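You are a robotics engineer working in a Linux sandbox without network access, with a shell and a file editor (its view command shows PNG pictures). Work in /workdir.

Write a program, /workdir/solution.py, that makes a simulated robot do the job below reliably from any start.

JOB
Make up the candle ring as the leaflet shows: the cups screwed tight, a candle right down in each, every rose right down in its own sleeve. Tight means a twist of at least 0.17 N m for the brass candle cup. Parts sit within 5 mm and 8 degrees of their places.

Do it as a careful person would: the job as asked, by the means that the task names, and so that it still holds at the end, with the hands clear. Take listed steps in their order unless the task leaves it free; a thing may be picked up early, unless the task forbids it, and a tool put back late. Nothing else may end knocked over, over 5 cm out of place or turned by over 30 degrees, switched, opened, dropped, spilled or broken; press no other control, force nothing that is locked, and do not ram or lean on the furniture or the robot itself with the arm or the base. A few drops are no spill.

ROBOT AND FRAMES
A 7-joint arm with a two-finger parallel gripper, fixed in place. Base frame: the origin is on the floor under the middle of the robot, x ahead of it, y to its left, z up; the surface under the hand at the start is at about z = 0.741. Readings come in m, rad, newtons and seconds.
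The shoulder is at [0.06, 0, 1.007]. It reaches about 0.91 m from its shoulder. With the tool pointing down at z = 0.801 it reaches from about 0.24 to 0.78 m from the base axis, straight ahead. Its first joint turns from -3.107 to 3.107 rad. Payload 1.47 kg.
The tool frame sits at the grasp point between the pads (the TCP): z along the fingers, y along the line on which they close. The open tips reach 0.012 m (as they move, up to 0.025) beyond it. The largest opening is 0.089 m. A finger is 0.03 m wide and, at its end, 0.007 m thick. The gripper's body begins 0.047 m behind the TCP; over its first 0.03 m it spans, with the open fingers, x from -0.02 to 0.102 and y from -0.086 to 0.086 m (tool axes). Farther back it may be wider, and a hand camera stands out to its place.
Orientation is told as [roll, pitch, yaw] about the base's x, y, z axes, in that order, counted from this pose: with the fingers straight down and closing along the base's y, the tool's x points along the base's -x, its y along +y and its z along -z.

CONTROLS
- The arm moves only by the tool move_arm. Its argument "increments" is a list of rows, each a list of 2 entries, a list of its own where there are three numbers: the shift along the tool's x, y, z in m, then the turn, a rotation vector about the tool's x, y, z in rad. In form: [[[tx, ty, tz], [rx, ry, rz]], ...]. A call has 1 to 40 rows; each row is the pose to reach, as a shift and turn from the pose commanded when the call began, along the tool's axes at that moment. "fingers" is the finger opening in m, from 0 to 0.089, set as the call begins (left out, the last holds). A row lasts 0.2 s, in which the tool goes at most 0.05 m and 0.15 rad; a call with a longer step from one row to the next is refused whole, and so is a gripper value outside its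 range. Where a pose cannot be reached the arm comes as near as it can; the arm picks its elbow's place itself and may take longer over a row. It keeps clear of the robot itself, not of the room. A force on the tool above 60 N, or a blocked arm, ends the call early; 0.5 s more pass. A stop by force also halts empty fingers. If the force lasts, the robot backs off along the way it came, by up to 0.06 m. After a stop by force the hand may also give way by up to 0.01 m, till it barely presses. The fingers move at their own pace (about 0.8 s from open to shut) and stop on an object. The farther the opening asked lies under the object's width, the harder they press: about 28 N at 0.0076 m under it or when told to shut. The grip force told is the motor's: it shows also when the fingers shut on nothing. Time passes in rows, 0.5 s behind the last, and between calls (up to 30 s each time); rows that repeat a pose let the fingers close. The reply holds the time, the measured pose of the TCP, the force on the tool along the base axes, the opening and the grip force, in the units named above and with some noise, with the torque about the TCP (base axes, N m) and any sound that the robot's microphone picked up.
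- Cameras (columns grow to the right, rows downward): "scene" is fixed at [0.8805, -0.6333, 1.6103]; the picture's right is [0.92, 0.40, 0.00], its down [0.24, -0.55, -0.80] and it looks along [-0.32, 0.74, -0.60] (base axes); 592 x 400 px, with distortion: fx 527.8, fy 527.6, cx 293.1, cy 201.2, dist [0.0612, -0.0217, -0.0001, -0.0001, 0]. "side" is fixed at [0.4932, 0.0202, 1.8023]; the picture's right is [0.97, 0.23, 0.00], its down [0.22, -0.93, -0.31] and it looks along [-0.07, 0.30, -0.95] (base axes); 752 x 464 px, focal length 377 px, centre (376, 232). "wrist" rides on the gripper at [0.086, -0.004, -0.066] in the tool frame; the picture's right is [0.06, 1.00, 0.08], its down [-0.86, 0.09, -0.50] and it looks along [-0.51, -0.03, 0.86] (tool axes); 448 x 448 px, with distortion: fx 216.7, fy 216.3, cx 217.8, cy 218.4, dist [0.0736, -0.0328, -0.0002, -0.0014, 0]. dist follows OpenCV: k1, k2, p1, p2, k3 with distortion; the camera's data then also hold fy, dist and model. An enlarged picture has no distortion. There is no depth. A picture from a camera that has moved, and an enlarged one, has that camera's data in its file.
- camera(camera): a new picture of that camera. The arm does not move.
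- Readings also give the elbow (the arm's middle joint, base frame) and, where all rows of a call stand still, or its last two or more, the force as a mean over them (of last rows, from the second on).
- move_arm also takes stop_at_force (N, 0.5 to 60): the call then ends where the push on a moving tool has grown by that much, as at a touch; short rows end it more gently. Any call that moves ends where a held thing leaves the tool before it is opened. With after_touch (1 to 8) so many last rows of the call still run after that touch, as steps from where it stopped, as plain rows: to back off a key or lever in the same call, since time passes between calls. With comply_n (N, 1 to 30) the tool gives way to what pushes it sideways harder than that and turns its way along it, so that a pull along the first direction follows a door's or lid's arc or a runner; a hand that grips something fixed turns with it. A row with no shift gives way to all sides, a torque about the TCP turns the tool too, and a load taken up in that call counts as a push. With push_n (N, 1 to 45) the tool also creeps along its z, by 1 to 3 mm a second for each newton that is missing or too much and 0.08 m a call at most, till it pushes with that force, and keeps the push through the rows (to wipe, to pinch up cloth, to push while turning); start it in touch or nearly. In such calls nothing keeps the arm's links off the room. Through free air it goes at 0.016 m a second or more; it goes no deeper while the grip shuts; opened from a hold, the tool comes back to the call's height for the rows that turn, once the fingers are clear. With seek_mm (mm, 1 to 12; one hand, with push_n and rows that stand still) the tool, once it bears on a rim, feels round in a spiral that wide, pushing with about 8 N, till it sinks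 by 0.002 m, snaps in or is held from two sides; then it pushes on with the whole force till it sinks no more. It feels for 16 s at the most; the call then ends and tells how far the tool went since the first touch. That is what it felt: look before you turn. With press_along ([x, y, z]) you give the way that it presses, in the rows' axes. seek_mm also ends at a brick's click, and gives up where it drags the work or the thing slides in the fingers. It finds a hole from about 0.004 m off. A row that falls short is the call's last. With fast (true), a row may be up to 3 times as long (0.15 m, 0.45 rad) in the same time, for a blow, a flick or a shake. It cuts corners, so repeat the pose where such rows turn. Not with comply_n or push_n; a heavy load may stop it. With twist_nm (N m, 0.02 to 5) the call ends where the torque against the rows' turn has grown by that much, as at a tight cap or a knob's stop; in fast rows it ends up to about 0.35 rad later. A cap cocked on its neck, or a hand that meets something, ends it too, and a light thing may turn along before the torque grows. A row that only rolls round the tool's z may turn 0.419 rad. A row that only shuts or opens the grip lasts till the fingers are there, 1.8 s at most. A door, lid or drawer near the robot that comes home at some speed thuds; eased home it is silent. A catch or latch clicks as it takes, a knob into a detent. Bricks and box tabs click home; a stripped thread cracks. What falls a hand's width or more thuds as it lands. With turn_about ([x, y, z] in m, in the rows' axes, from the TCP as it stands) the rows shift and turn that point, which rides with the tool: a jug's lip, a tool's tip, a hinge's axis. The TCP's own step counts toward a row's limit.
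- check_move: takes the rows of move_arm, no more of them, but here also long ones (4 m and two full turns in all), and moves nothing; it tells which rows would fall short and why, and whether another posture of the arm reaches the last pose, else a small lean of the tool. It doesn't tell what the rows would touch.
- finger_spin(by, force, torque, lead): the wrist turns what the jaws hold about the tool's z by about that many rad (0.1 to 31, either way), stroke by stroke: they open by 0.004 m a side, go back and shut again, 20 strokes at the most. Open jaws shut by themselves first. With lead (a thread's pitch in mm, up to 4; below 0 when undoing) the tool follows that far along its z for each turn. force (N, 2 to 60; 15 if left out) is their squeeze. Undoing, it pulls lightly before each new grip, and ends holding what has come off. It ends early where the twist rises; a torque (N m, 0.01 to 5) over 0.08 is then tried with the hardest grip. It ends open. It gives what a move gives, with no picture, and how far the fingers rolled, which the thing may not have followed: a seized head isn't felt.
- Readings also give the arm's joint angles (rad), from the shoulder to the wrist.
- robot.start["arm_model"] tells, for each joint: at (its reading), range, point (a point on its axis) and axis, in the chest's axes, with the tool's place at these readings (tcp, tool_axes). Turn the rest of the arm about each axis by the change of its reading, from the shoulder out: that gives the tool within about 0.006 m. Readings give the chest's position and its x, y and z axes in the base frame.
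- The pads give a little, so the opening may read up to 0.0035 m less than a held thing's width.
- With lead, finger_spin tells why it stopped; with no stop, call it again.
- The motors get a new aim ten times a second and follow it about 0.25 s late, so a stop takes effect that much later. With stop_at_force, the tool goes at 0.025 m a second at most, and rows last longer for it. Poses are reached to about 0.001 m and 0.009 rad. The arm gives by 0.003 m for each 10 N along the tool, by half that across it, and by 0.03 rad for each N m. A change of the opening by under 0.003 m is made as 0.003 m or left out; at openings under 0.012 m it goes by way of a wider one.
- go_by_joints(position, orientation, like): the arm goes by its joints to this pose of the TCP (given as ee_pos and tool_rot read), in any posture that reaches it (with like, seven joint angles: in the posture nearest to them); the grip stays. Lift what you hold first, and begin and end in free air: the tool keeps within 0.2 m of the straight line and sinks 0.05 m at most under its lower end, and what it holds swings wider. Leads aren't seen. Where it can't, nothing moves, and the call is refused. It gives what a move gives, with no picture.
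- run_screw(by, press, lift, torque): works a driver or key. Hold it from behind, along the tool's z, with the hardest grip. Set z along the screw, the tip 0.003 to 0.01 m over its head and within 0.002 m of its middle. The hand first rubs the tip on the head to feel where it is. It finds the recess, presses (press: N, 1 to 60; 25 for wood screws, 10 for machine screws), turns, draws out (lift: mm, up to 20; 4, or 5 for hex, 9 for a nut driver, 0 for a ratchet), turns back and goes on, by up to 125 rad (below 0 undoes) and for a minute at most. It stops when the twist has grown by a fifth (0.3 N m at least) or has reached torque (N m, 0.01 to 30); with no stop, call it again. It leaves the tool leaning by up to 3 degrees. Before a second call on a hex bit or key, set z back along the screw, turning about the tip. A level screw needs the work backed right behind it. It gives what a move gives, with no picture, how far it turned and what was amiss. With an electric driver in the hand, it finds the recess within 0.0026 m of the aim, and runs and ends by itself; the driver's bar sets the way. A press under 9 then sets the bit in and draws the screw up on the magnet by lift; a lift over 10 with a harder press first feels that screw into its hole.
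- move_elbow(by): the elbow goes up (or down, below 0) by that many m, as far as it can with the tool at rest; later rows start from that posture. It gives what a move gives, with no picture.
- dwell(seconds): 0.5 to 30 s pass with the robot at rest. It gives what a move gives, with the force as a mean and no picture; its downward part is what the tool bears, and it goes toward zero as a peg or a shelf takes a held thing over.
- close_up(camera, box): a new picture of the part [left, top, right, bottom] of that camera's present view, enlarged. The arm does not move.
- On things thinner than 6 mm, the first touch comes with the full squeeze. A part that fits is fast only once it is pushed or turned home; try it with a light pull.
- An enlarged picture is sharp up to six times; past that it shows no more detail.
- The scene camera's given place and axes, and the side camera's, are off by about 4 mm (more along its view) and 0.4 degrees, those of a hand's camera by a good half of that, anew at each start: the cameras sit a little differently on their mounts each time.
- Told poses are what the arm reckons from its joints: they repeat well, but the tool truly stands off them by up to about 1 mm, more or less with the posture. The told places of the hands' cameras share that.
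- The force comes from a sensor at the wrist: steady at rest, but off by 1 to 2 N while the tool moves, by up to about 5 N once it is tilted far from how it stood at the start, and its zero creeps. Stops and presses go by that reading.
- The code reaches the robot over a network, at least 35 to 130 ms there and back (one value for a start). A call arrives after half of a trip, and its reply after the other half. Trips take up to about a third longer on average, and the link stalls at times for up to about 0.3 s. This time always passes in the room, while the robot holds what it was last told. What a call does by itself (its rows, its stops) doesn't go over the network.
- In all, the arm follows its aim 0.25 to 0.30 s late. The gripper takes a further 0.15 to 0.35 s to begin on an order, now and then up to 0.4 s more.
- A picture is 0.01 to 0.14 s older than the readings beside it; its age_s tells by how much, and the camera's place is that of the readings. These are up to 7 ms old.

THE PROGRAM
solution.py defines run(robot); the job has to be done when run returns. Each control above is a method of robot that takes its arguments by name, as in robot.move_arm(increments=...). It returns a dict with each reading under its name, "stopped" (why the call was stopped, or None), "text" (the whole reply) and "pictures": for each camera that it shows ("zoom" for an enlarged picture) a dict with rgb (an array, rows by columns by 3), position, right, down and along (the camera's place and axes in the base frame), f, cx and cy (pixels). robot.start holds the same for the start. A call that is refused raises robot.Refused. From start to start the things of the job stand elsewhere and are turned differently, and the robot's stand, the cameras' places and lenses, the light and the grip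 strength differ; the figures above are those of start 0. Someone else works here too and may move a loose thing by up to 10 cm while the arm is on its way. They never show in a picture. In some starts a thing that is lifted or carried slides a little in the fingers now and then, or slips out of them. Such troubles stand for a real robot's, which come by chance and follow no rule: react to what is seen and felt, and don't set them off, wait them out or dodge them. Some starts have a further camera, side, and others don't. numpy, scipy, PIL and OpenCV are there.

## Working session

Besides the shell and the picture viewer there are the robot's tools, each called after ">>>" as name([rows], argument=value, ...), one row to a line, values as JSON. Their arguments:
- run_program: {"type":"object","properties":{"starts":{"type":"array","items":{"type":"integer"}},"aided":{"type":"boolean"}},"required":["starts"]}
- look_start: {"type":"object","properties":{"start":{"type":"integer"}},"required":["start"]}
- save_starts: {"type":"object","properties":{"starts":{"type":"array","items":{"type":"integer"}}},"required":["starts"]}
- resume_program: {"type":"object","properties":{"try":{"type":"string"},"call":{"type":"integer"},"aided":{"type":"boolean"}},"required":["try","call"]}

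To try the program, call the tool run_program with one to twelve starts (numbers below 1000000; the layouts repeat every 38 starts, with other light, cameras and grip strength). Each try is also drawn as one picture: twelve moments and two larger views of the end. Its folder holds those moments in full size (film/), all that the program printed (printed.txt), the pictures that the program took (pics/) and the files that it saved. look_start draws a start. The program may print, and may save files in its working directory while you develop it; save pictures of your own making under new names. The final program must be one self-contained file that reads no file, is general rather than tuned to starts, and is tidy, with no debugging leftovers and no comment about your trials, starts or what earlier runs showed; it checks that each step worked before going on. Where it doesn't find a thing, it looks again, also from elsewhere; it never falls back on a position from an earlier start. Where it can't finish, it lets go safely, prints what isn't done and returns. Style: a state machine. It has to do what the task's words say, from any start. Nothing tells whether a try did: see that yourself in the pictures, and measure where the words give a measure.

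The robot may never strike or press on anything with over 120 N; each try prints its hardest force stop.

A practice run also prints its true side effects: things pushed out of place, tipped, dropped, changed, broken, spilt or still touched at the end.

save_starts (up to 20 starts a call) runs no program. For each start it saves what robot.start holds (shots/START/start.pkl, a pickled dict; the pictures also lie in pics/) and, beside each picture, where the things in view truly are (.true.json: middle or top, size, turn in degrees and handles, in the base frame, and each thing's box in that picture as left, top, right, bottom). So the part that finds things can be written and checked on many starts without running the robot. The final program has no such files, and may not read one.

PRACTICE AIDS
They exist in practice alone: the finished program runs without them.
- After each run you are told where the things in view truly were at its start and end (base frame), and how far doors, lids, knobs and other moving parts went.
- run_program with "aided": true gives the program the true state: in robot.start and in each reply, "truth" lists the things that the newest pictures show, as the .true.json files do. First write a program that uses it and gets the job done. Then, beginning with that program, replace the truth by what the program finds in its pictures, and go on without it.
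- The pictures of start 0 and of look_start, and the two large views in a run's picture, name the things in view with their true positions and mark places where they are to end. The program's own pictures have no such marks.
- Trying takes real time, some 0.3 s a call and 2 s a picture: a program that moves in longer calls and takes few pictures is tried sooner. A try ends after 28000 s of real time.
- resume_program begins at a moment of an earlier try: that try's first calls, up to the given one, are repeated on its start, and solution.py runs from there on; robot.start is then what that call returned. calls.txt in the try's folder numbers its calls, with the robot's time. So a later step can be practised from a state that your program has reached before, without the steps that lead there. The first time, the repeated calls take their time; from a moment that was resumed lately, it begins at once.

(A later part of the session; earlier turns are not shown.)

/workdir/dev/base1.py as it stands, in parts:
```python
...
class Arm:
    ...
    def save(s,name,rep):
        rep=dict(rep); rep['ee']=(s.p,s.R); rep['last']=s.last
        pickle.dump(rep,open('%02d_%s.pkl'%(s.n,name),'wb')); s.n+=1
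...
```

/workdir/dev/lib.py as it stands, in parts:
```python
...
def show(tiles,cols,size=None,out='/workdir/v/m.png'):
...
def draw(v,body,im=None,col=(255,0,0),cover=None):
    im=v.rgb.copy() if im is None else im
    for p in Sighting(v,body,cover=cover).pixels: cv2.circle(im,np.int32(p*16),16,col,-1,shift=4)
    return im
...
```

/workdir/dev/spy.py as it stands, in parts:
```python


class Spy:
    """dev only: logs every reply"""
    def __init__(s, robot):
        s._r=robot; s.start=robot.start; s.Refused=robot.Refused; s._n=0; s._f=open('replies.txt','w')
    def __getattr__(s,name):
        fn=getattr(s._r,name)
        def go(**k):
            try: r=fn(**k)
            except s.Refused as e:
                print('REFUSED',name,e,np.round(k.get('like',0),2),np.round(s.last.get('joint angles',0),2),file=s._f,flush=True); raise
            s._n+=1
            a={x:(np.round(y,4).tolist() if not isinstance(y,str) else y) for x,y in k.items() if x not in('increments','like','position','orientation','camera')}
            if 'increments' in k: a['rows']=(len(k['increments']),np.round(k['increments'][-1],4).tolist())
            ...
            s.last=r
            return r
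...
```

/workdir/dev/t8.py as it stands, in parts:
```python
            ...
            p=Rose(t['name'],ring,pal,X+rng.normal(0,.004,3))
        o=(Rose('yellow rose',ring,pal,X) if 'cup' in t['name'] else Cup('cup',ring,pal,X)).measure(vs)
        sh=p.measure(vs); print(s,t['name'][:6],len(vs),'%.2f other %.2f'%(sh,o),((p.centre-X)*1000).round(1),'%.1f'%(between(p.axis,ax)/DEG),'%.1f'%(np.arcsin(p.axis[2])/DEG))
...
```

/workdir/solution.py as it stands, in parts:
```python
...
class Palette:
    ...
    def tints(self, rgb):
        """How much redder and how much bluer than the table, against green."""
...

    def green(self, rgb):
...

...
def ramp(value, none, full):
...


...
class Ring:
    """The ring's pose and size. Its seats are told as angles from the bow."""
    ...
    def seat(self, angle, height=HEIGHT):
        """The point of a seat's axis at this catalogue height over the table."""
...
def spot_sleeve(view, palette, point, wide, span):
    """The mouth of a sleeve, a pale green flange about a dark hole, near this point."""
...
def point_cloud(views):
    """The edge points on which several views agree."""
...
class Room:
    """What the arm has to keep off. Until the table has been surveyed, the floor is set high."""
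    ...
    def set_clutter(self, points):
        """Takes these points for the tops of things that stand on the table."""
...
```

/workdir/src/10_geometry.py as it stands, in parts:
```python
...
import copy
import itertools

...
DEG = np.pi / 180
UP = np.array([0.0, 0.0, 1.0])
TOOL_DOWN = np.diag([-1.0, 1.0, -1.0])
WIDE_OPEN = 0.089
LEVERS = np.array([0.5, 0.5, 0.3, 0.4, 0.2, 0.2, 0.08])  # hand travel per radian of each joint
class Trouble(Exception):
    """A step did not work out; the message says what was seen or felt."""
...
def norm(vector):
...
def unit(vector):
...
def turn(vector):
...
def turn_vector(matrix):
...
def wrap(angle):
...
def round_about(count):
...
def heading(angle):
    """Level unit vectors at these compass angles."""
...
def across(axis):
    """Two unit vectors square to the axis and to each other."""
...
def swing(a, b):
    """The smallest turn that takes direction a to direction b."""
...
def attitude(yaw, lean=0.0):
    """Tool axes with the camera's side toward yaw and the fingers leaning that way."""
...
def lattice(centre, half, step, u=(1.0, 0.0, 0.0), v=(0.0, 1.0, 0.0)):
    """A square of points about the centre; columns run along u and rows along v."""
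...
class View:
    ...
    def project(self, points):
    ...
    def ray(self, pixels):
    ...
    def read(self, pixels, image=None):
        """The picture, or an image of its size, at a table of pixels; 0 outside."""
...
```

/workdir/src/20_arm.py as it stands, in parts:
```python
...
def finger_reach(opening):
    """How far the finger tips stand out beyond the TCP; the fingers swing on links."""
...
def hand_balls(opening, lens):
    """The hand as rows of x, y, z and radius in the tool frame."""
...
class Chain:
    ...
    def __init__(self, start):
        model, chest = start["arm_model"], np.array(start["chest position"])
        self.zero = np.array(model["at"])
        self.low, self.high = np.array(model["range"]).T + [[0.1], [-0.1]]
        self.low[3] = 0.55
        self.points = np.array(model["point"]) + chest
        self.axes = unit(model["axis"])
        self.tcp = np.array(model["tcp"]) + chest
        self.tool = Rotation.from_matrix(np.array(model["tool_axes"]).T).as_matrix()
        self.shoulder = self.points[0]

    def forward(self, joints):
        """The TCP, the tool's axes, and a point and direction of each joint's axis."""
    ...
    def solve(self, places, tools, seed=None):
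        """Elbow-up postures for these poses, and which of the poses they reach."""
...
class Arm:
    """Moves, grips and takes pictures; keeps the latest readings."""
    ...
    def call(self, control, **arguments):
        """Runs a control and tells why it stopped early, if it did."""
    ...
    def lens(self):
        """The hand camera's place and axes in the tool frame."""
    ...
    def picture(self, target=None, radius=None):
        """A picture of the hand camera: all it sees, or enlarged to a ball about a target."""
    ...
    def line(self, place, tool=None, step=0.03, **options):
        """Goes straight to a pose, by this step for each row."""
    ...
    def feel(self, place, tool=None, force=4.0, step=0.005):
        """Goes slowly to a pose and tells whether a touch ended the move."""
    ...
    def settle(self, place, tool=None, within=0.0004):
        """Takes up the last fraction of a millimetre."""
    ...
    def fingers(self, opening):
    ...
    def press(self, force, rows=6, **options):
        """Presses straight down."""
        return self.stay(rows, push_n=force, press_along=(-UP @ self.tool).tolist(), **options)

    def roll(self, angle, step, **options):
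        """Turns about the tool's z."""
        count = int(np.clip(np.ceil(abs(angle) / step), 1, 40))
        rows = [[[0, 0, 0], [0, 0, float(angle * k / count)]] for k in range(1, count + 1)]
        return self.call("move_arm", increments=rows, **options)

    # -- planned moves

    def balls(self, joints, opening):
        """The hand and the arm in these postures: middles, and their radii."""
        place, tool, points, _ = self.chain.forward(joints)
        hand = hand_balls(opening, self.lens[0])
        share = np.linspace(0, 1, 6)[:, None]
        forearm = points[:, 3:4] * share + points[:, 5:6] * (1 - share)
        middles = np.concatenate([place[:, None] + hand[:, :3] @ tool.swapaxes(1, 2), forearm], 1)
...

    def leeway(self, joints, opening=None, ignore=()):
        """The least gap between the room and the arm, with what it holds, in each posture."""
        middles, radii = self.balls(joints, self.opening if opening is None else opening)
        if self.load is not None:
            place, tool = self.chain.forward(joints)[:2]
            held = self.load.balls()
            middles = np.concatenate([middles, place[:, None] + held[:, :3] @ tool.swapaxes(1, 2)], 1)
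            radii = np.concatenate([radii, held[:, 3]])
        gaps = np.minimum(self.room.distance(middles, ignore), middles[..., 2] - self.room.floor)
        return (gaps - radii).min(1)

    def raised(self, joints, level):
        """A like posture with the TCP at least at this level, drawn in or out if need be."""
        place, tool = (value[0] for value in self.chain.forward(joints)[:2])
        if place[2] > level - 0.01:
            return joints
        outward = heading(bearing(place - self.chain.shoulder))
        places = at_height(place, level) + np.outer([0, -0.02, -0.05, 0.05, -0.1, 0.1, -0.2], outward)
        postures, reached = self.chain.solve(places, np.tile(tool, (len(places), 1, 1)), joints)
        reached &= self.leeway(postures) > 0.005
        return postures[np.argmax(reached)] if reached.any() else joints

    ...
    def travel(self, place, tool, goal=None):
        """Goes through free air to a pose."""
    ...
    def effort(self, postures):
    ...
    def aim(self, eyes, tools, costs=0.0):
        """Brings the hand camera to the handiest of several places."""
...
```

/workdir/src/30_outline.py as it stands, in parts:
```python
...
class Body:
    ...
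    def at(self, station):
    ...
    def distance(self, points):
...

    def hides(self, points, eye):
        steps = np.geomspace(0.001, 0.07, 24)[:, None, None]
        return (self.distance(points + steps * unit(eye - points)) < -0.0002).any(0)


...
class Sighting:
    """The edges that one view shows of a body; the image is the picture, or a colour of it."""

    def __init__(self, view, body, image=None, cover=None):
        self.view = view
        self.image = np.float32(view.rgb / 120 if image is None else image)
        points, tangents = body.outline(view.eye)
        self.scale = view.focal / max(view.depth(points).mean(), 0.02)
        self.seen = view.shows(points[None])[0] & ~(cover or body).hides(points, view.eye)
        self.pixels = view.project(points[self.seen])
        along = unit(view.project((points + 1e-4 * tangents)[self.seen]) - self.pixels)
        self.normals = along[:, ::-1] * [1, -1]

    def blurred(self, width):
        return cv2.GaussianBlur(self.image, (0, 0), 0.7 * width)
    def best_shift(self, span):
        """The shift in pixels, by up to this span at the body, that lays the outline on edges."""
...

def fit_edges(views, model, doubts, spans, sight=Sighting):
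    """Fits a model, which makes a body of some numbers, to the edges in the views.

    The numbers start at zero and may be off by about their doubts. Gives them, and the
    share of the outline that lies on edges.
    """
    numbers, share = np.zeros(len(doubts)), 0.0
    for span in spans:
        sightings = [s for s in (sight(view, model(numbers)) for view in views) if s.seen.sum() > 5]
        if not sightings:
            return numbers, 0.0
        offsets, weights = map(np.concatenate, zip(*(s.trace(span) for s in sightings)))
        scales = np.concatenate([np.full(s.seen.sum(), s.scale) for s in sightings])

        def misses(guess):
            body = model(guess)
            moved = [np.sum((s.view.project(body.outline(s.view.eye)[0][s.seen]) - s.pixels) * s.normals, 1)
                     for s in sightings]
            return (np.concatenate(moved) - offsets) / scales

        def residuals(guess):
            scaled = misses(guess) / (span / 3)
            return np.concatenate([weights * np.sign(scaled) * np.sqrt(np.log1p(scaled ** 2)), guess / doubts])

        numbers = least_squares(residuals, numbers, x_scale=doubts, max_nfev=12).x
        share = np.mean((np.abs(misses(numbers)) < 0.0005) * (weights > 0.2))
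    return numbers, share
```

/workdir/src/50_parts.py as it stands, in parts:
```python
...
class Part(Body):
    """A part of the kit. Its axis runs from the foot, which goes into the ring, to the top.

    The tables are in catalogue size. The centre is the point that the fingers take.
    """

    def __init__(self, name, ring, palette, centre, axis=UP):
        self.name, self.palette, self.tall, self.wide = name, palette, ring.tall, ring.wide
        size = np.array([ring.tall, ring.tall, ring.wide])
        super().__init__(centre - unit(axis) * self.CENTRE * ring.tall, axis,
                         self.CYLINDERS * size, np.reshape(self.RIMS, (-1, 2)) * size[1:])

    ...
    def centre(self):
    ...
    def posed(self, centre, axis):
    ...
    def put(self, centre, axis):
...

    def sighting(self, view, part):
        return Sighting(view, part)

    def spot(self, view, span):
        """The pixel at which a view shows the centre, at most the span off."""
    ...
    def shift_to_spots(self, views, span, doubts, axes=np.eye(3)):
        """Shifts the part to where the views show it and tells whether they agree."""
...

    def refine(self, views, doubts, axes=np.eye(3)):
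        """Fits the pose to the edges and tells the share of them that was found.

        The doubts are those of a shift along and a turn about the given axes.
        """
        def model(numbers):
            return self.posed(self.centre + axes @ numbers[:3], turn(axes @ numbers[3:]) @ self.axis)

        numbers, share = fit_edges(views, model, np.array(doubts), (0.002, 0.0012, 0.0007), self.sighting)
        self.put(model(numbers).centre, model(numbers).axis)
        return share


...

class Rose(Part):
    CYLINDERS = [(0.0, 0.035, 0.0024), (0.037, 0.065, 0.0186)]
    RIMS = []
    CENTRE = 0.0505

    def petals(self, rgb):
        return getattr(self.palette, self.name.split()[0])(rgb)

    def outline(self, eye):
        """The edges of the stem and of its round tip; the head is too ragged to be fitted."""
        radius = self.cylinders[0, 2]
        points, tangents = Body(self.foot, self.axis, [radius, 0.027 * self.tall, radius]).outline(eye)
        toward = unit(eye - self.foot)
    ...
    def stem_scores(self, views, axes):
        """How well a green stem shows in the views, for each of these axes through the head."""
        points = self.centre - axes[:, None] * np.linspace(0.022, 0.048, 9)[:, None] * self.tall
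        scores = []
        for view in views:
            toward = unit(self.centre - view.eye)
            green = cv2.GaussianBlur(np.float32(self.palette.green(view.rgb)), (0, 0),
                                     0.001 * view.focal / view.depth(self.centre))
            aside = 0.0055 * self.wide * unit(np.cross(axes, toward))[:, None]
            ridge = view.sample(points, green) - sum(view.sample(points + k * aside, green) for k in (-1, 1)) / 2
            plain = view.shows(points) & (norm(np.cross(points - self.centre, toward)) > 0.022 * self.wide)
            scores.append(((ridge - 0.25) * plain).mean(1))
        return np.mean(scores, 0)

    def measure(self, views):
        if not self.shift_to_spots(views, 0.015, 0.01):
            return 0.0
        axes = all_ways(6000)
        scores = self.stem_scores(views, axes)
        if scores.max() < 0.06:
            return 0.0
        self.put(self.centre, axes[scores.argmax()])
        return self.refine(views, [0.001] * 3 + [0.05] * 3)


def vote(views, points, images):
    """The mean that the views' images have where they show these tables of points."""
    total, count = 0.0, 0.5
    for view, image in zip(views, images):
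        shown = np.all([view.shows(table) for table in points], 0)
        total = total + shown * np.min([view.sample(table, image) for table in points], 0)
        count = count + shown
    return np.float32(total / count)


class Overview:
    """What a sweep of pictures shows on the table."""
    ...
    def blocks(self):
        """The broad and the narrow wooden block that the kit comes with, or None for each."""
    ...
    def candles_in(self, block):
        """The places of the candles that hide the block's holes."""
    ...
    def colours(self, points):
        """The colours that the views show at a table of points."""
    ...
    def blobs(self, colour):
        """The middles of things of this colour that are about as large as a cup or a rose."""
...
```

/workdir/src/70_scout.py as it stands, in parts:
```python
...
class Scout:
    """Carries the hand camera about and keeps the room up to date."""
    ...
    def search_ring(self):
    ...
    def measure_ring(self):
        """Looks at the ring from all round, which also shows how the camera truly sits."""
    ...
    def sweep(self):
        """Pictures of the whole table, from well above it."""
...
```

View /workdir/v/m.png

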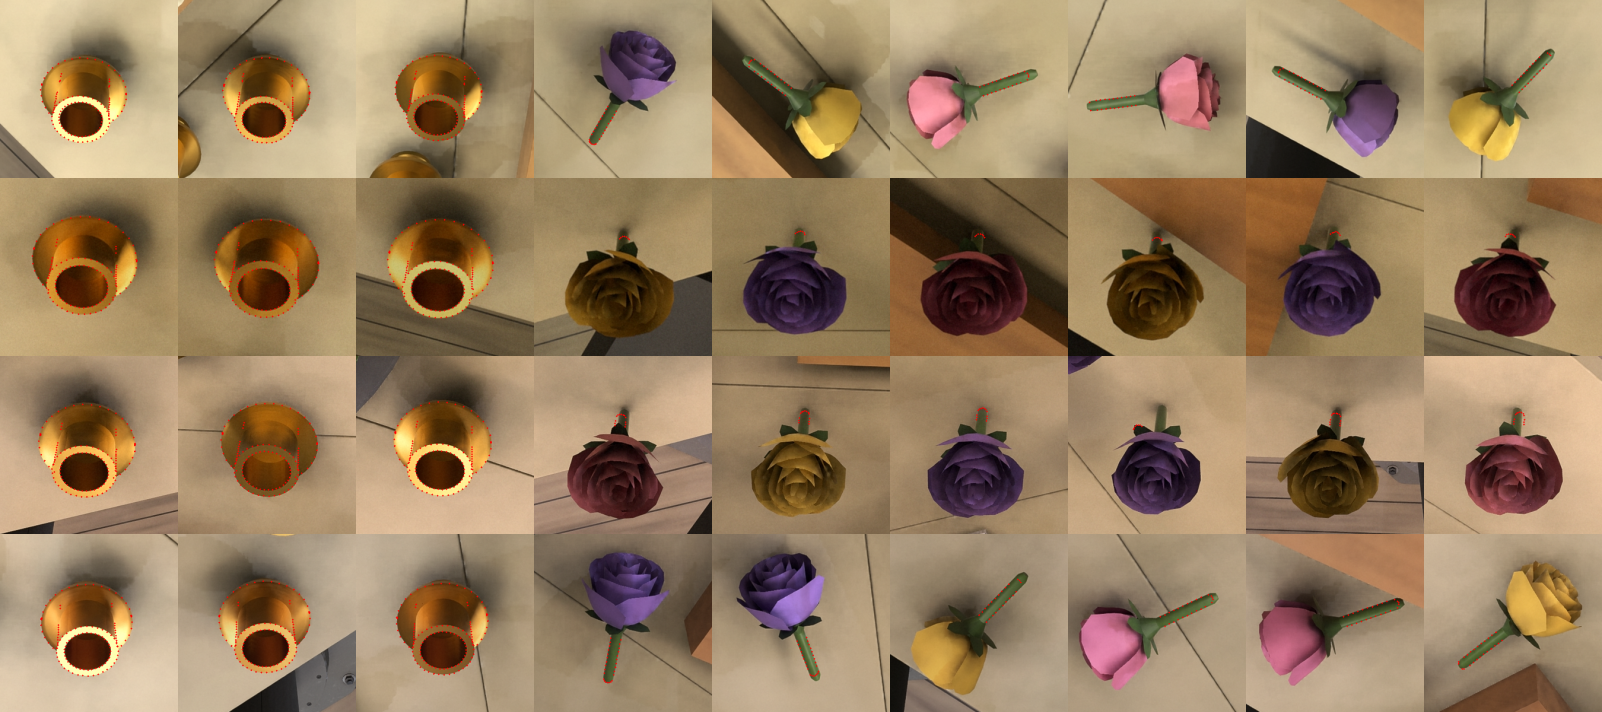

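```bash
cd /workdir && python - <<'EOF'
p='src/30_outline.py'; s=open(p).read()
s=s.replace("def fit_edges(views, model, doubts, spans, sight=Sighting):","def fit_edges(views, model, doubts, spans, start=0.0):")
s=s.replace("    The numbers start at zero and may be off by about their doubts.","    The numbers are expected to be zero, give or take their doubts.")
s=s.replace("numbers, share = np.zeros(len(doubts)), 0.0","numbers, share = np.zeros(len(doubts)) + start, 0.0").replace("(sight(view, model(numbers))","(Sighting(view, model(numbers))")
s=s.replace('''    """The edges that one view shows of a body; the image is the picture, or a colour of it."""

    def __init__(self, view, body, image=None, cover=None):
        self.view = view
        self.image = np.float32(view.rgb / 120 if image is None else image)
''','''    """The edges that one view shows of a body."""

    def __init__(self, view, body):
        self.view, self.image = view, body.image(view)
''').replace("~(cover or body).hides","~body.hides")
s=s.replace('''    def hides(self, points, eye):''','''    def image(self, view):
        """The image in which the body's edges are looked for."""
        return np.float32(view.rgb) / 120

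    def hides(self, points, eye):''')
open(p,'w').write(s)

p='src/50_parts.py'; s=open(p).read()
s=s.replace('''    def sighting(self, view, part):
        return Sighting(view, part)

''','')
s=s.replace("The centre is the point that the fingers take.","""CENTRE is the station by which the part is sighted,
    MOUTH and REST are the foot's heights as it enters its seat and when it is right down.""")
a=s.index("    def refine(self"); b=s.index("class Rose(Part)")
s=s[:a]+'''    def refine(self, views, doubts, axes=np.eye(3), guess=None):
        """Fits the pose to the edges, from a guess on, and tells the share of them that was found.

        The doubts are those of a shift along and a turn about the given axes.
        """
        def model(numbers):
            return self.posed(self.centre + axes @ numbers[:3], turn(axes @ numbers[3:]) @ self.axis)

        guess = guess or self
        start = np.array([guess.centre - self.centre, turn_vector(swing(self.axis, guess.axis))]) @ axes
        numbers, share = fit_edges(views, model, np.array(doubts), (0.002, 0.0012, 0.0007), start.ravel())
        self.put(model(numbers).centre, model(numbers).axis)
        return share

    def measure(self, views):
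        """Finds the part near its present pose in views from several sides; tells how well."""
        if not self.shift_to_spots(views, 0.012, 0.01):
            return 0.0
        return self.refine(views, [0.003] * 3 + [0.05] * 3)

    def shows_in(self, view):
        """Whether a view shows the part where it is thought to be."""
        seen = copy.copy(self)
        return seen.refine([view], [0.001] * 3 + [0.02] * 3) > 0.5 and norm(seen.centre - self.centre) < 0.003

    def guess_in_hand(self, view, tool):
        guess = copy.copy(self)
        guess.shift_to_spots([view], 0.01, np.array([0.003, 0.002, 0.008]), tool)
        return guess

    def measure_in_hand(self, view, tool):
        """Finds how the part sits between the fingers, which leave it little play across them."""
        return self.refine([view], [0.0015, 0.001, 0.002, 0.04, 0.04, 0.04], tool, self.guess_in_hand(view, tool))


class Cup(Part):
    CYLINDERS = [(0.0, 0.0135, 0.0128), (0.015, 0.0165, 0.0214), (0.0165, 0.037, 0.0132)]
    RIMS = [(0.0165, 0.0216), (0.037, 0.0136), (0.037, 0.0102)]
    CENTRE, MOUTH, REST = 0.022, 0.0643, 0.0555
    ENTRY = 0.0065
    GRIPS = [(0.029, 0.0263, 0.0)]
    BITES = (0.009, 0.005, 0.002)
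    SLANTS = (0, 10, -10, 20, -20, 30, -30, 40, -40)


class Candle(Part):
    CYLINDERS = [(0.0, 0.05, 0.0097), (0.05, 0.1, 0.0097)]
    RIMS = [(0.0, 0.0097)]
    CENTRE, MOUTH, REST = 0.07, 0.0925, 0.0705
    ENTRY = 0.022
    GRIPS = [(0.084, 0.019, 0.0)]
    BITES = (0.016, 0.008, 0.002)
    SLANTS = (0, 10, -10, 20, -20, 30, 40, 50)


'''+s[b:]
s=s.replace('''    CENTRE = 0.0505
''','''    CENTRE, MOUTH, REST = 0.0535, 0.072, 0.0485
    ENTRY = 0.0235
    GRIPS = [(0.0505, 0.0372, 0.0)]
    BITES = (0.012, 0.009, 0.005)
    SLANTS = (30, 35, 25, 40, 20, 45, 50, 10, 55)

    def image(self, view):
        return np.dstack([super().image(view), np.float32(0.4 * self.palette.green(view.rgb))])
''')
s=s.replace("np.linspace(0.022, 0.048, 9)","np.linspace(0.024, 0.05, 9)")
s=s.replace('''        return self.refine(views, [0.001] * 3 + [0.05] * 3)
''','''        return self.refine(views, [0.002] * 3 + [0.1] * 3)

    def shows_in(self, view):
        head = self.spot(view, 0.01)
        if head is None or norm(np.cross(self.centre - view.eye, view.ray(head))) > 0.005:
            return False
        return abs(self.axis[2]) > 0.9 or self.stem_scores([view], self.axis[None])[0] >= 0

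    def guess_in_hand(self, view, tool):
        guess = super().guess_in_hand(view, tool)
        if norm(guess.centre - self.centre) > 0.004:
            self.put(guess.centre, self.axis)
        axes = unit(lattice(self.axis, 0.4, 0.02, *across(self.axis))).reshape(-1, 3)
        guess.put(self.centre, axes[np.argmax(self.stem_scores([view], axes) - norm(axes - self.axis) ** 2)])
        tip = view.ray(view.project(guess.foot) + Sighting(view, guess).best_shift(0.006))
        return self.posed(guess.centre + view.eye + tip * norm(guess.foot - view.eye) - guess.foot, guess.axis)
''')
open(p,'w').write(s)

p='src/20_arm.py'; s=open(p).read()
a=s.index("    def leeway(self"); b=s.index("    def raised(self")
s=s[:a]+'''    def gaps(self, joints, opening, ignore=()):
        """How near the arm comes to things, and to the floor, in each posture."""
        middles, radii = self.balls(joints, opening)
        return ((self.room.distance(middles, ignore) - radii).min(1),
                (middles[..., 2] - radii).min(1) - self.room.floor)

    def leeway(self, joints):
        """The least gap between the room and the arm, with what it holds, in each posture."""
        gaps = list(self.gaps(joints, self.opening))
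        if self.load is not None:
            place, tool = self.chain.forward(joints)[:2]
            points = place[:, None] + self.load.hull() @ tool.swapaxes(1, 2)
            gaps += [self.room.distance(points).min(1), points[..., 2].min(1) - self.room.floor]
        return np.min(gaps, 0)

'''+s[b:]
a=s.index("    def roll(self"); b=s.index("    # -- planned moves")
s=s[:a]+'''    def screw(self, pivot, angle, step=0.14, **options):
        """Turns clockwise, as seen from above, about the upright through a point."""
        down = -UP @ self.tool
        count = int(np.clip(np.ceil(abs(angle) / step), 1, 38))
        angles = np.sign(angle) * np.minimum(np.r_[1:count + 1, count, count] * step, abs(angle))
        return self.call("move_arm", increments=[[[0, 0, 0], (a * down).tolist()] for a in angles],
                         turn_about=((pivot - self.place) @ self.tool).tolist(), **options)

    def free_arc(self, pivot, sense, opening, ignore):
        """How far the hand can screw one way or the other before something is in its way."""
        angles = np.arange(1, 53) * 0.1
        turns = turn(np.outer(-sense * angles, UP))
        seeds = self.joints + np.outer(sense * angles * self.chain.roll_sense, np.eye(7)[6])
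        postures, free = self.chain.solve(pivot + turns @ (self.place - pivot), turns @ self.tool, seeds)
        gaps = self.gaps(postures, opening, ignore)[0]
        free &= (gaps > min(0.006, gaps[0] - 0.001)) & (sense * self.chain.roll_sense * postures[:, 6] < 2.8)
        return 0.1 * np.sum(np.cumprod(free))

'''+s[b:]
s=s.replace("        self.shoulder = self.points[0]\n","        self.shoulder = self.points[0]\n        self.roll_sense = np.sign(self.axes[6] @ self.tool[:, 2])\n")
open(p,'w').write(s)
EOF
cat >> src/70_scout.py <<'EOF'

    def close_views(self, point, radius, count=2):
        """Enlarged pictures of a place, aslant from different sides."""
        options = np.array(list(itertools.product(round_about(24), np.array([52, 40]) * DEG, np.array([-20, 0]) * DEG)))
        yaws, slants, leans = options.T
        rays = heading(yaws) * np.sin(slants)[:, None] + np.outer(np.cos(slants), UP)
        tools = np.array([attitude(yaw, lean) for yaw, lean in zip(yaws, leans)])
        sight = self.room.distance(point + np.linspace(0.07, 0.2, 10)[:, None, None] * rays).min(0)
        costs = 2 * ramp(sight, 0.03, 0.0) - 3 * slants
        views = []
        while len(views) < count:
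            open_ = np.flatnonzero(np.isfinite(costs))
            chosen = open_[self.arm.aim(point + 0.27 * rays[open_], tools[open_], costs[open_])]
            views.append(self.arm.picture(point, radius))
            apart = np.abs(wrap(yaws - yaws[chosen]))
            costs[(apart < 55 * DEG) | (apart > 140 * DEG)] = np.inf
        return views

    def inspect(self, names, point):
        """The part, of one of these names, that a close look shows at this point, or None."""
        parts = [new_part(name, self.ring, self.palette, point) for name in names]
        views = self.close_views(point, 0.075 * self.ring.tall)
        for part in parts:
            if part.measure(views) > part.PLAIN:
                return part
        return None

    def survey(self, wanted):
        """Maps the table, and finds the loose parts of the wanted names."""
        room, ring, palette = self.room, self.ring, self.palette
        overview = Overview(self.sweep(), ring, palette)
        broad, narrow = overview.blocks()
        room.blocks = [block for block in (broad, narrow) if block]
        if broad:
            red, blue = palette.tints(overview.colours(lattice(broad.centre + broad.half[2] * UP, 0.03, 0.005)))
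            palette.wood_yellow = np.median(-blue - 1.3 * red)
        hints = [(["candle"], point) for point in (overview.candles_in(narrow) if narrow else ())]
        for names, colour in ((["cup", "yellow rose"], palette.yellow), (["pink rose"], palette.pink),
                              (["purple rose"], palette.purple)):
            hints += [(names, point) for point, _ in overview.blobs(colour)]
        cloud = point_cloud(overview.views)
        cloud = cloud[cloud[:, 2] > ring.table + 0.025]
        room.floor = ring.table
        room.set_clutter(np.vstack([cloud] + [point + 0.05 * UP * ("candle" in names) for names, point in hints]))
        self.overview = overview
        room.parts = [part for part in room.parts if part.seated]
        missing = list(wanted)
        for names, point in hints:
            taken = any(norm(part.centre - point) < 0.02 for part in room.parts)
            part = None if taken or not set(names) & set(missing) else self.inspect(names, point)
            if part is not None and part.name in missing:
                missing.remove(part.name)
                room.parts.append(part)
        room.field = None
        room.set_clutter(cloud[room.distance(cloud) > 0.018])
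        return missing
EOF
python - <<'EOF'
p='/workdir/src/50_parts.py'; s=open(p).read()
s=s.replace('''def vote(views''','''def new_part(name, ring, palette, centre):
    return {"cup": Cup, "candle": Candle}.get(name, Rose)(name, ring, palette, centre)


def vote(views''')
s=s.replace('''    def __init__(self, name, ring, palette, centre, axis=UP):
''','''    PLAIN = 0.5

    def __init__(self, name, ring, palette, centre, axis=UP):
        self.seated = False
''').replace("    ENTRY = 0.0065\n","    ENTRY = 0.0065\n    PLAIN = 0.7\n")
open(p,'w').write(s)
EOF
cat > src/80_planner.py <<'EOF'


# ---------------------------------------------------------------- choosing grips

class Hold:
    """A way for a part to sit between the fingers: its centre and axis in the tool frame."""

    ROLLS = round_about(24)

    def __init__(self, part, station, width, bite, slant, cost):
        self.part, self.width, self.slant, self.cost = part, width, slant, cost
        self.axis = -np.array([np.sin(slant), 0.0, np.cos(slant)])
        aside = -np.clip(np.sin(2 * slant), -0.8, 0.8) * (part.BITES[0] - bite)
        self.centre = np.array([aside, 0.0, finger_reach(width) - bite]) + self.axis * (part.CENTRE - station) * part.tall

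    def held(self, place, tool):
        """The part as it stands when the tool has this pose."""
        return self.part.posed(place + tool @ self.centre, tool @ self.axis)

    def note(self, part, place, tool):
        self.centre, self.axis = (part.centre - place) @ tool, part.axis @ tool

    def hull(self):
        part, spokes = self.part.posed(self.centre, self.axis), heading(round_about(8))[:, :2] @ across(self.axis)
        return np.vstack([part.at(station) + radius * spokes for start, end, radius in part.cylinders
                          for station in np.linspace(start, end, 3)])

    def fits(self, lens):
        """Whether the shut hand touches the part with its pads alone."""
        balls = hand_balls(self.width + 0.002, lens)
        return np.all(self.part.posed(self.centre, self.axis).distance(balls[:, :3]) > balls[:, 3] + 0.0003)

    def poses(self, centre, axis):
        """The tool's poses, all round the part's axis, that put the part at this pose."""
        def frame(along, side):
            return np.stack(np.broadcast_arrays(along, side, np.cross(along, side)), -1)

        own = frame(self.axis, unit([0.0, 1.0, 0.0] - self.axis * self.axis[1]))
        tools = frame(axis, heading(self.ROLLS)[:, :2] @ across(axis)) @ own.T
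        return centre - tools @ self.centre, tools


Stance = namedtuple("Stance", "cost hold place tool posture opening")


class Planner:
    """Chooses how the hand takes a part and how it puts it down."""

    def __init__(self, arm):
        self.arm = arm

    def holds(self, part, slants):
        holds = [Hold(part, station, width * part.wide, bite, slant * DEG, cost + 0.3 * shallow + 0.15 * rank)
                 for station, width, cost in part.GRIPS
                 for shallow, bite in enumerate(part.BITES) for rank, slant in enumerate(slants)]
        return [hold for hold in holds if hold.fits(self.arm.lens[0])]

    def stances(self, holds, centre, axis):
        """The free and reachable stances of the hand about a part at this pose, the best first."""
        arm, found = self.arm, []
        if not holds:
            return found
        places, tools = map(np.concatenate, zip(*(hold.poses(centre, axis) for hold in holds)))
        owners = np.repeat(holds, len(Hold.ROLLS))
        above = tools[:, 2, 2] < -0.4
        places, tools, owners = places[above], tools[above], owners[above]
        if not above.any():
            return found
        postures, reached = arm.chain.solve(places, tools)
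        reached &= arm.chain.solve(places + HOVER * UP, tools, postures)[1]
        for hold in holds:
            own = np.flatnonzero(reached & (owners == hold))
            if len(own) == 0:
                continue
            low = arm.gaps(postures[own], hold.width, [hold.part])[1]
            for play, extra in ((0.02, 0.0), (0.009, 0.4)):
                gaps, floors = arm.gaps(postures[own], hold.width + play, [hold.part])
                costs = hold.cost + extra + 2.5 * ramp(gaps, 0.014, 0.0) ** 2 + 0.4 * arm.effort(postures[own])
                costs += ramp(postures[own, 3], 0.9, 0.5) + ramp(np.abs(postures[own, 6]), 2.7, 3.1)
                found += [Stance(cost, hold, places[k], tools[k], postures[k], hold.width + play)
                          for k, cost, free in zip(own, costs, np.min([gaps, floors, low], 0) > 0.002) if free]
        return sorted(found, key=lambda stance: stance.cost)

    def for_both(self, holds, part, centre, axis):
        """The stances for taking a part whose holds also serve to put it at this pose."""
        takes = self.stances(holds, part.centre, part.axis)
        puts = self.stances(list({take.hold: None for take in takes}), centre, axis)
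        later = {put.hold: put.cost - put.hold.cost for put in reversed(puts)}
        return sorted((take for take in takes if take.hold in later), key=lambda take: take.cost + later[take.hold])
EOF
sed -i 's/^import itertools$/import itertools\nfrom collections import namedtuple/; s/^WIDE_OPEN = 0.089$/WIDE_OPEN = 0.089\nHOVER = 0.06/' src/10_geometry.py
cat > src/90_job.py <<'EOF'


# ---------------------------------------------------------------- the job

class Step:
    """One part of a name that belongs at one seat of the ring."""

    def __init__(self, name, angle):
        self.name, self.angle = name, angle
        self.part, self.done = None, False

    def __str__(self):
        return f"the {self.name} at {self.angle / DEG:.0f} degrees from the bow"


class Job:
    """The state machine. Each state does one thing, checks it and returns the next state."""

    TIGHT = 0.17
    TIGHTEN_TO = 0.28

    def __init__(self, robot):
        self.room = Room(robot.start["ee_pos"][2] - 0.12)
        self.arm = Arm(robot, self.room)
        self.scout, self.planner = Scout(self.arm), Planner(self.arm)
        self.steps, self.step = [], None
        self.stances, self.stance = [], None
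        self.setbacks = 0

    @property
    def ring(self):
        return self.room.ring

    @property
    def held(self):
        return self.arm.load.held(self.arm.place, self.arm.tool)

    def run(self):
        state = self.find_ring
        while state is not None:
            state = self.enter(state)

    def enter(self, state):
        try:
            return state()
        except Trouble as trouble:
            print(f"{state.__name__}: {trouble}")
            self.setbacks += 1
            return self.recover if self.setbacks < 1 else None

    # -- states

    def find_ring(self):
        self.scout.search_ring()
        self.scout.measure_ring()
        return self.read_leaflet

    def read_leaflet(self):
        roses = [("pink rose", 140), ("yellow rose", 100), ("purple rose", 20)]
        self.steps = ([Step("cup", angle) for angle in Ring.STUDS]
                      + [Step(name, (side * angle) % 360 * DEG) for name, angle in roses for side in (1, -1)]
                      + [Step("candle", angle) for angle in Ring.STUDS])
        return self.survey

    def survey(self):
        self.scout.survey([step.name for step in self.steps if step.part is None])
        return self.choose

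    def choose(self):
        self.step = next((step for step in self.steps if not step.done), None)
        if self.step is None:
            return self.finish
        loose = [part for part in self.room.parts if part.name == self.step.name and not part.seated]
        if not loose:
            raise Trouble(f"no loose {self.step.name} was found")
        plans = [self.planner.for_both(self.planner.holds(part, part.SLANTS), part, self.seat_for(part), UP)
                 for part in loose]
        if not any(plans):
            raise Trouble(f"no {self.step.name} can be gripped as it lies")
        self.stances = min(filter(None, plans), key=lambda stances: stances[0].cost)
        return self.pick

    def pick(self):
        arm = self.arm
        stance = self.hover(self.stances)
        hold, part = stance.hold, stance.hold.part
        arm.fingers(stance.opening)
        if not part.shows_in(arm.picture(part.centre, 0.06)):
            raise Trouble(f"the {part.name} is no longer where it was")
        if arm.feel(stance.place, stance.tool) and norm(arm.place - stance.place) > 0.003:
            raise Trouble(f"the hand met something on its way down to the {part.name}")
        arm.settle(stance.place)
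        arm.fingers(0.0)
        if abs(arm.opening / hold.width - 1) > 0.25:
            raise Trouble(f"the fingers did not shut on the {part.name}")
        hold.note(part, arm.place, arm.tool)
        hold.centre[1] = 0.0
        arm.load = hold
        self.room.parts.remove(part)
        arm.line(arm.place + HOVER * UP, step=0.008)
        return self.carry

    def carry(self):
        arm, hold = self.arm, self.arm.load
        stances = self.planner.stances([hold], self.seat_for(hold.part), UP)
        if self.step.name == "cup":
            stances.sort(key=lambda stance: stance.cost + 0.2 * arm.chain.roll_sense * stance.posture[6])
        self.hover(stances)
        return self.insert

    def insert(self):
        arm, part = self.arm, self.arm.load.part
        self.look_at_hold()
        self.set_foot(self.ring.seat(self.step.angle, part.MOUTH) + 0.02 * UP)
        self.follow_ring()
        self.look_at_hold()
        mouth = self.ring.seat(self.step.angle, part.MOUTH)
        entry = part.ENTRY * part.tall
        self.set_foot(mouth + 0.005 * UP)
        arm.feel(arm.place - (entry + 0.01) * UP, force=3, step=0.0015)
        print(part.name, "sunk", (mouth[2] - self.held.foot[2]) * 1000, "of", entry * 1000, arm.force)
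        if mouth[2] - self.held.foot[2] < 0.55 * entry:
            arm.press(4, seek_mm=5)
            print("   seek", (mouth - self.held.foot) @ arm.tool * 1000, (mouth[2] - self.held.foot[2]) * 1000)
        if mouth[2] - self.held.foot[2] < 0.55 * entry:
            raise Trouble(f"the {part.name} did not go in")
        return self.screw if self.step.name == "cup" else self.let_go

    def screw(self):
        arm, part = self.arm, self.arm.load.part
        pivot, opening = self.seat_for(part), arm.load.width + 0.012
        for _ in range(20):
            arc = arm.free_arc(pivot, 1, opening, [part])
            if arm.screw(pivot, arc, push_n=3, press_along=(-UP @ arm.tool).tolist(), twist_nm=0.1):
                return self.tighten
            hold, arm.load = arm.load, None
            arm.fingers(opening)
            arm.screw(pivot, -arm.free_arc(pivot, -1, opening, [part]))
            arm.fingers(0.0)
            arm.load = hold
        raise Trouble("the cup does not get tight")

    def tighten(self):
        arm = self.arm
        for _ in range(20):
            arm.screw(self.seat_for(arm.load.part), 0.03)
            print("   twist", arm.torque, end="")
            if arm.torque[2] > self.TIGHTEN_TO:
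                print()
                return self.let_go
        raise Trouble("the cup does not get tight")

    def let_go(self):
        arm, part = self.arm, self.arm.load.part
        arm.load = None
        arm.fingers(self.stance.opening)
        arm.line(arm.place + HOVER * UP, step=0.01)
        part.put(self.seat_for(part), UP)
        part.seated, self.step.part, self.step.done = True, part, True
        self.room.parts.append(part)
        return self.choose

    def recover(self):
        return None

    def finish(self):
        self.arm.line(self.arm.place + 0.1 * UP)
        return None

    # -- helpers

    def seat_for(self, part):
        """Where the centre of a part is when it is right down in the present step's seat."""
        return self.ring.seat(self.step.angle, part.REST + part.CENTRE)

    def hover(self, stances):
        """Goes to just above the first of these stances that the arm can get to."""
        for self.stance in stances[:8]:
            try:
                self.arm.travel(self.stance.place + HOVER * UP, self.stance.tool)
                return self.stance
            except Slipped:
                raise
            except Trouble:
                continue
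        raise Trouble("the hand finds no way there")

    def look_at_hold(self):
        arm, part = self.arm, self.held
        view = arm.picture(part.at(0.6 * part.CENTRE * part.tall), 0.05)
        part = self.held
        before = part.foot
        share = part.measure_in_hand(view, arm.tool)
        print("   hold", round(share, 2), ((part.foot - before) @ arm.tool * 1000).round(1), (part.axis @ arm.tool).round(3))
        if share < 0.45:
            raise Trouble(f"the {part.name} is not seen as it should sit in the fingers")
        arm.load.note(part, arm.place, arm.tool)

    def set_foot(self, point):
        """Holds the part upright with its foot at this point."""
        arm, part = self.arm, self.held
        tool = swing(part.axis, UP) @ arm.tool
        place = point - arm.load.held(np.zeros(3), tool).foot
        arm.feel(place, tool)
        arm.settle(arm.place + point - self.held.foot, within=0.0003)

    def follow_ring(self):
        ring = self.ring
        view = self.arm.picture(ring.seat(self.step.angle), 0.09 * ring.wide)
        filled = {step.angle: step.part for step in self.steps if step.part}
        pairs = []
        for angle in Ring.SLEEVES:
            if not any(abs(angle - other) < 0.01 for other in filled):
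                spot = spot_sleeve(view, self.scout.palette, ring.seat(angle), ring.wide, 0.01)
                pairs += [] if spot is None else [(ring.seat(angle), spot)]
        for angle, part in filled.items():
            seen = copy.copy(part)
            if (part.name == "cup" and seen.shift_to_spots([view], 0.008, np.array([0.01, 0.01, 0.0005]))
                    and seen.refine([view], [0.003, 0.003, 0.0005, 0.003, 0.003, 0.003]) > 0.65):
                pairs.append((part.centre, seen.centre))
        if not pairs:
            raise Trouble("the ring is no longer where it was")
        old, new = np.array(pairs).swapaxes(0, 1) - ring.centre
        weights = 1 / (0.0002 + 0.006 * norm(old + ring.centre - ring.seat(self.step.angle)))

        def residuals(numbers):
            misses = (old @ turn(UP * numbers[2]).T - new)[:, :2] + numbers[:2]
            return np.append(np.arcsinh(misses * weights[:, None]), numbers / [0.004, 0.004, 0.03])

        *shift, angle = least_squares(residuals, np.zeros(3), x_scale=0.01).x
        print("   ring", len(pairs), np.round(np.array(shift) * 1000, 1), round(angle / DEG, 2))
        for part in self.room.parts:
            if part.seated:
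                part.put(ring.centre + [*shift, 0] + turn(UP * angle) @ (part.centre - ring.centre), part.axis)
        ring.centre, ring.bow = ring.centre + [*shift, 0], ring.bow + angle


def run(robot):
    Job(robot).run()
EOF
cat > dev/hook.py <<'EOF'

import pickle as _pk, os as _os, builtins as _b, traceback as _tb, time as _time, sys as _sys, glob as _glob
def print(*a,**k):
    if 'file' in k: return _b.print(*a,**k)
    with open('log.txt','a') as f: _b.print(*a,file=f,**k)
np.set_printoptions(precision=4,suppress=True,linewidth=170,legacy='1.25')
class _P(_pk.Pickler):
    def persistent_id(s,o):
        if isinstance(o,Spy): return 'robot'
        if isinstance(o,type) and globals().get(o.__name__) is o and o.__module__==Job.__module__: return o.__name__
        if isinstance(o,Overview) and not s.full: return 'none'
        if isinstance(o,np.ndarray) and o.size>2e6:
            n=_os.path.abspath('big%d.npy'%int(abs(float(o.sum()))*100))
            if not _os.path.exists(n): np.save(n,o)
            return n
def _dump(o,name,full=False):
    with open(name,'wb') as f: p=_P(f); p.full=full; p.dump(o)
def _load(name,robot=None):
    class U(_pk.Unpickler):
        def persistent_load(s,i): return robot if i=='robot' else None if i=='none' else np.load(i) if i.endswith('.npy') else globals()[i]
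    return U(open(name,'rb')).load()
def _watch(cls,name,spy,say=None):
    f=getattr(cls,name)
    def g(self,*a,**k):
        _dump((self,a,k),'w/%04d_%s_%s.pkl'%(spy._n,name,getattr(self,'name','').replace(' ','')),True)
        r=f(self,*a,**k)
        if say: say(self,r)
        return r
    setattr(cls,name,g)
def run(robot):
    spy=Spy(robot); _os.makedirs('w',exist_ok=True); _os.makedirs('st',exist_ok=True); t0=_time.time()
    for c in (Cup,Rose,Candle):
        _watch(c,'measure',spy,lambda s,r: (r>s.PLAIN or s.name!='cup') and print('   seen',spy._n,s.name,round(r,2),s.centre,s.axis.round(2)))
        _watch(c,'measure_in_hand',spy); _watch(c,'shows_in',spy)
    _watch(Overview,'blocks',spy)
    try:
        if _os.path.exists('/workdir/dev/resume.txt'):
            name=open('/workdir/dev/resume.txt').read().split()[0]; job=_load(name,spy)
            n,st=_os.path.basename(name)[:-4].split('_',1); spy._n=int(n); state=getattr(job,st)
        else: job=Job(spy); state=job.find_ring
        while state is not None:
            _dump(job,'st/%04d_%s.pkl'%(spy._n,state.__name__))
            if state.__name__ in('pick','survey','finish','recover'): print('[%d %s %.0fs]'%(spy._n,state.__name__,_time.time()-t0),job.step,*(['slant %.0f cost %.2f'%(job.stances[0].hold.slant/DEG,job.stances[0].cost)] if state.__name__=='pick' else []))
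            state=job.enter(state)
    except Exception: print(_tb.format_exc()); _b.print('CRASH')
EOF
cat > mk.sh <<'EOF'
#!/bin/bash
# mk.sh [state pickle]  : dev build;  mk.sh final : clean build
cd /workdir; rm -f dev/resume.txt
if [ "$1" = final ]; then cat src/*.py > solution.py; else cat src/*.py dev/spy.py dev/hook.py > solution.py; [ -n "$1" ] && realpath $1 > dev/resume.txt; fi
python -c "import ast;ast.parse(open('/workdir/solution.py').read())"
EOF
chmod +x mk.sh; ./mk.sh; sed -i 's/Sighting(v,body,cover=cover)/Sighting(v,body)/' dev/lib.py; cat >> dev/lib.py <<'EOF'
def load(name):
    class U(pickle.Unpickler):
        def persistent_load(s,i): return None if i in('robot','none') else np.load(i) if i.endswith('.npy') else globals()[i]
    return U(open(name,'rb')).load()
EOF
df -h /workdir | tail -1
```

```text
/dev/vda        252G  2.5G   79G   4% /
```

>>> run_program(starts=[0], aided=true)

```text
start 0: the program ran to its end; ended at 326 s after 195 calls; force stops 0; side effects: none; picture: runs/016_start0/film.png
truly, at the start (base frame, m): vine candle ring middle [0.426, 0.332, 0.777], turned 133.0 degrees; cream taper candle middle [0.538, 0.207, 0.809], turned -86.0 degrees; cream taper candle middle [0.591, 0.163, 0.809], turned 178.0 degrees; cream taper candle middle [0.645, 0.12, 0.809], turned -66.0 degrees; pink rose pick middle [0.229, 0.635, 0.76], turned 128.0 degrees; yellow rose pick middle [0.034, 0.51, 0.76], turned -163.0 degrees; purple rose pick middle [0.344, 0.568, 0.76], turned -11.0 degrees; purple rose pick middle [0.104, 0.363, 0.76], turned 54.0 degrees; yellow rose pick middle [0.268, 0.498, 0.76], turned 63.0 degrees; pink rose pick middle [0.148, 0.658, 0.76], turned 175.0 degrees; brass candle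 cup middle [0.504, 0.141, 0.76], turned -122.0 degrees; brass candle cup middle [0.546, 0.089, 0.76], turned -57.0 degrees; brass candle cup middle [0.606, -0.024, 0.76], turned -62.0 degrees; candle block middle [0.591, 0.163, 0.756], turned -39.0 degrees
truly, at the end (base frame, m):
```

```bash
cd /workdir && cut -c1-330 runs/016_start0/log.txt
```

```text
[25 survey 23s] None
   seen 75 candle 0.52 [0.6449 0.1204 0.8346] [0.02 0.03 1.  ]
   seen 81 candle 0.55 [0.5915 0.1645 0.8337] [0.01 0.03 1.  ]
   seen 85 candle 0.58 [0.5384 0.2078 0.8343] [0.02 0.01 1.  ]
   seen 89 cup 0.8 [0.5455 0.0882 0.7634] [0.02 0.01 1.  ]
   seen 97 yellow rose 0.0 [0.5041 0.1403 0.758 ] [0. 0. 1.]
   seen 103 yellow rose 0.0 [ 0.6052 -0.0245  0.7575] [0. 0. 1.]
   seen 109 yellow rose 0.7 [0.2882 0.4885 0.7588] [ 0.91 -0.41 -0.03]
   seen 113 yellow rose 0.98 [0.0287 0.5295 0.7612] [-0.29  0.96 -0.  ]
   seen 117 yellow rose 0.0 [0.4013 0.4255 0.7948] [0. 0. 1.]
   seen 121 yellow rose 0.0 [0.5153 0.2995 0.7948] [0. 0. 1.]
   seen 129 pink rose 0.96 [0.1505 0.6767 0.7603] [ 0.09  1.   -0.  ]
   seen 135 pink rose 1.0 [0.2459 0.6467 0.7597] [ 0.79  0.62 -0.  ]
   seen 139 purple rose 0.97 [0.3396 0.5465 0.7608] [-0.19 -0.98  0.01]
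   seen 145 purple rose 1.0 [0.1205 0.3498 0.7601] [ 0.82 -0.58  0.  ]
[145 pick 145s] the cup at 60 degrees from the bow slant -10 cost 1.21
   hold 0.92 [-0.  -0.7  0.1] [ 0.159  0.006 -0.987]
   ring 1 [ 0.7 -0.1] -0.11
   hold 0.96 [ 0.1  0.5 -0.9] [ 0.158  0.008 -0.987]
cup sunk 4.727982990114343 of 6.500000000000002 [ 0.2  1.8 -2.1]
   twist [-0.03 -0.05  0.15]   twist [-0.03 -0.07  0.15]   twist [-0.04 -0.03  0.18]   twist [-0.05 -0.03  0.19]   twist [-0.04 -0.06  0.2 ]   twist [-0.04 -0.04  0.18]   twist [-0.04 -0.03  0.19]   twist [-0.06 -0.05  0.01]   twist [-0.04 -0.07  0.37]
choose: no loose cup was found
```

```bash
cd /workdir/dev && cat > w.py <<'EOF'
# w.py cols size files... : replay watched calls and draw
from lib import *
T=[]
for f in sys.argv[3:]:
    o,a,k=load(f); name=os.path.basename(f)[5:].rsplit('_',1)[0]
    p=new_part(o.name,o,o.palette,o.centre); p.foot,p.axis=o.foot,o.axis
    r=getattr(p,name)(*a,**k); print(f.split('start')[-1][:-4],np.round(r,2),p.centre,p.axis.round(2))
    T+=[draw(v,p) for v in (a[0] if isinstance(a[0],list) else [a[0]])]
show(T,int(sys.argv[1]),int(sys.argv[2]))
EOF
python w.py 4 400 ../runs/016_start0/w/00{75,85}_measure_candle.pkl ../runs/016_start0/w/0{097,103}_measure_cup.pkl ../runs/016_start0/w/0109_measure_y*.pkl ../runs/016_start0/w/*hand*
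```

```text
0/w/0075_measure_candle 0.52 [0.6449 0.1204 0.8346] [0.02 0.03 1.  ]
0/w/0085_measure_candle 0.58 [0.5384 0.2078 0.8343] [0.02 0.01 1.  ]
0/w/0097_measure_cup 0.69 [0.5029 0.1409 0.7642] [ 0.01 -0.    1.  ]
0/w/0103_measure_cup 0.68 [ 0.6049 -0.0233  0.7647] [ 0.01 -0.    1.  ]
0/w/0109_measure_yellowrose 0.7 [0.2882 0.4885 0.7588] [ 0.91 -0.41 -0.03]
0/w/0160_measure_in_hand_cup 0.92 [0.4035 0.424  0.8784] [0.01 0.01 1.  ]
0/w/0166_measure_in_hand_cup 0.96 [0.4035 0.4248 0.8473] [0.01 0.01 1.  ]
```

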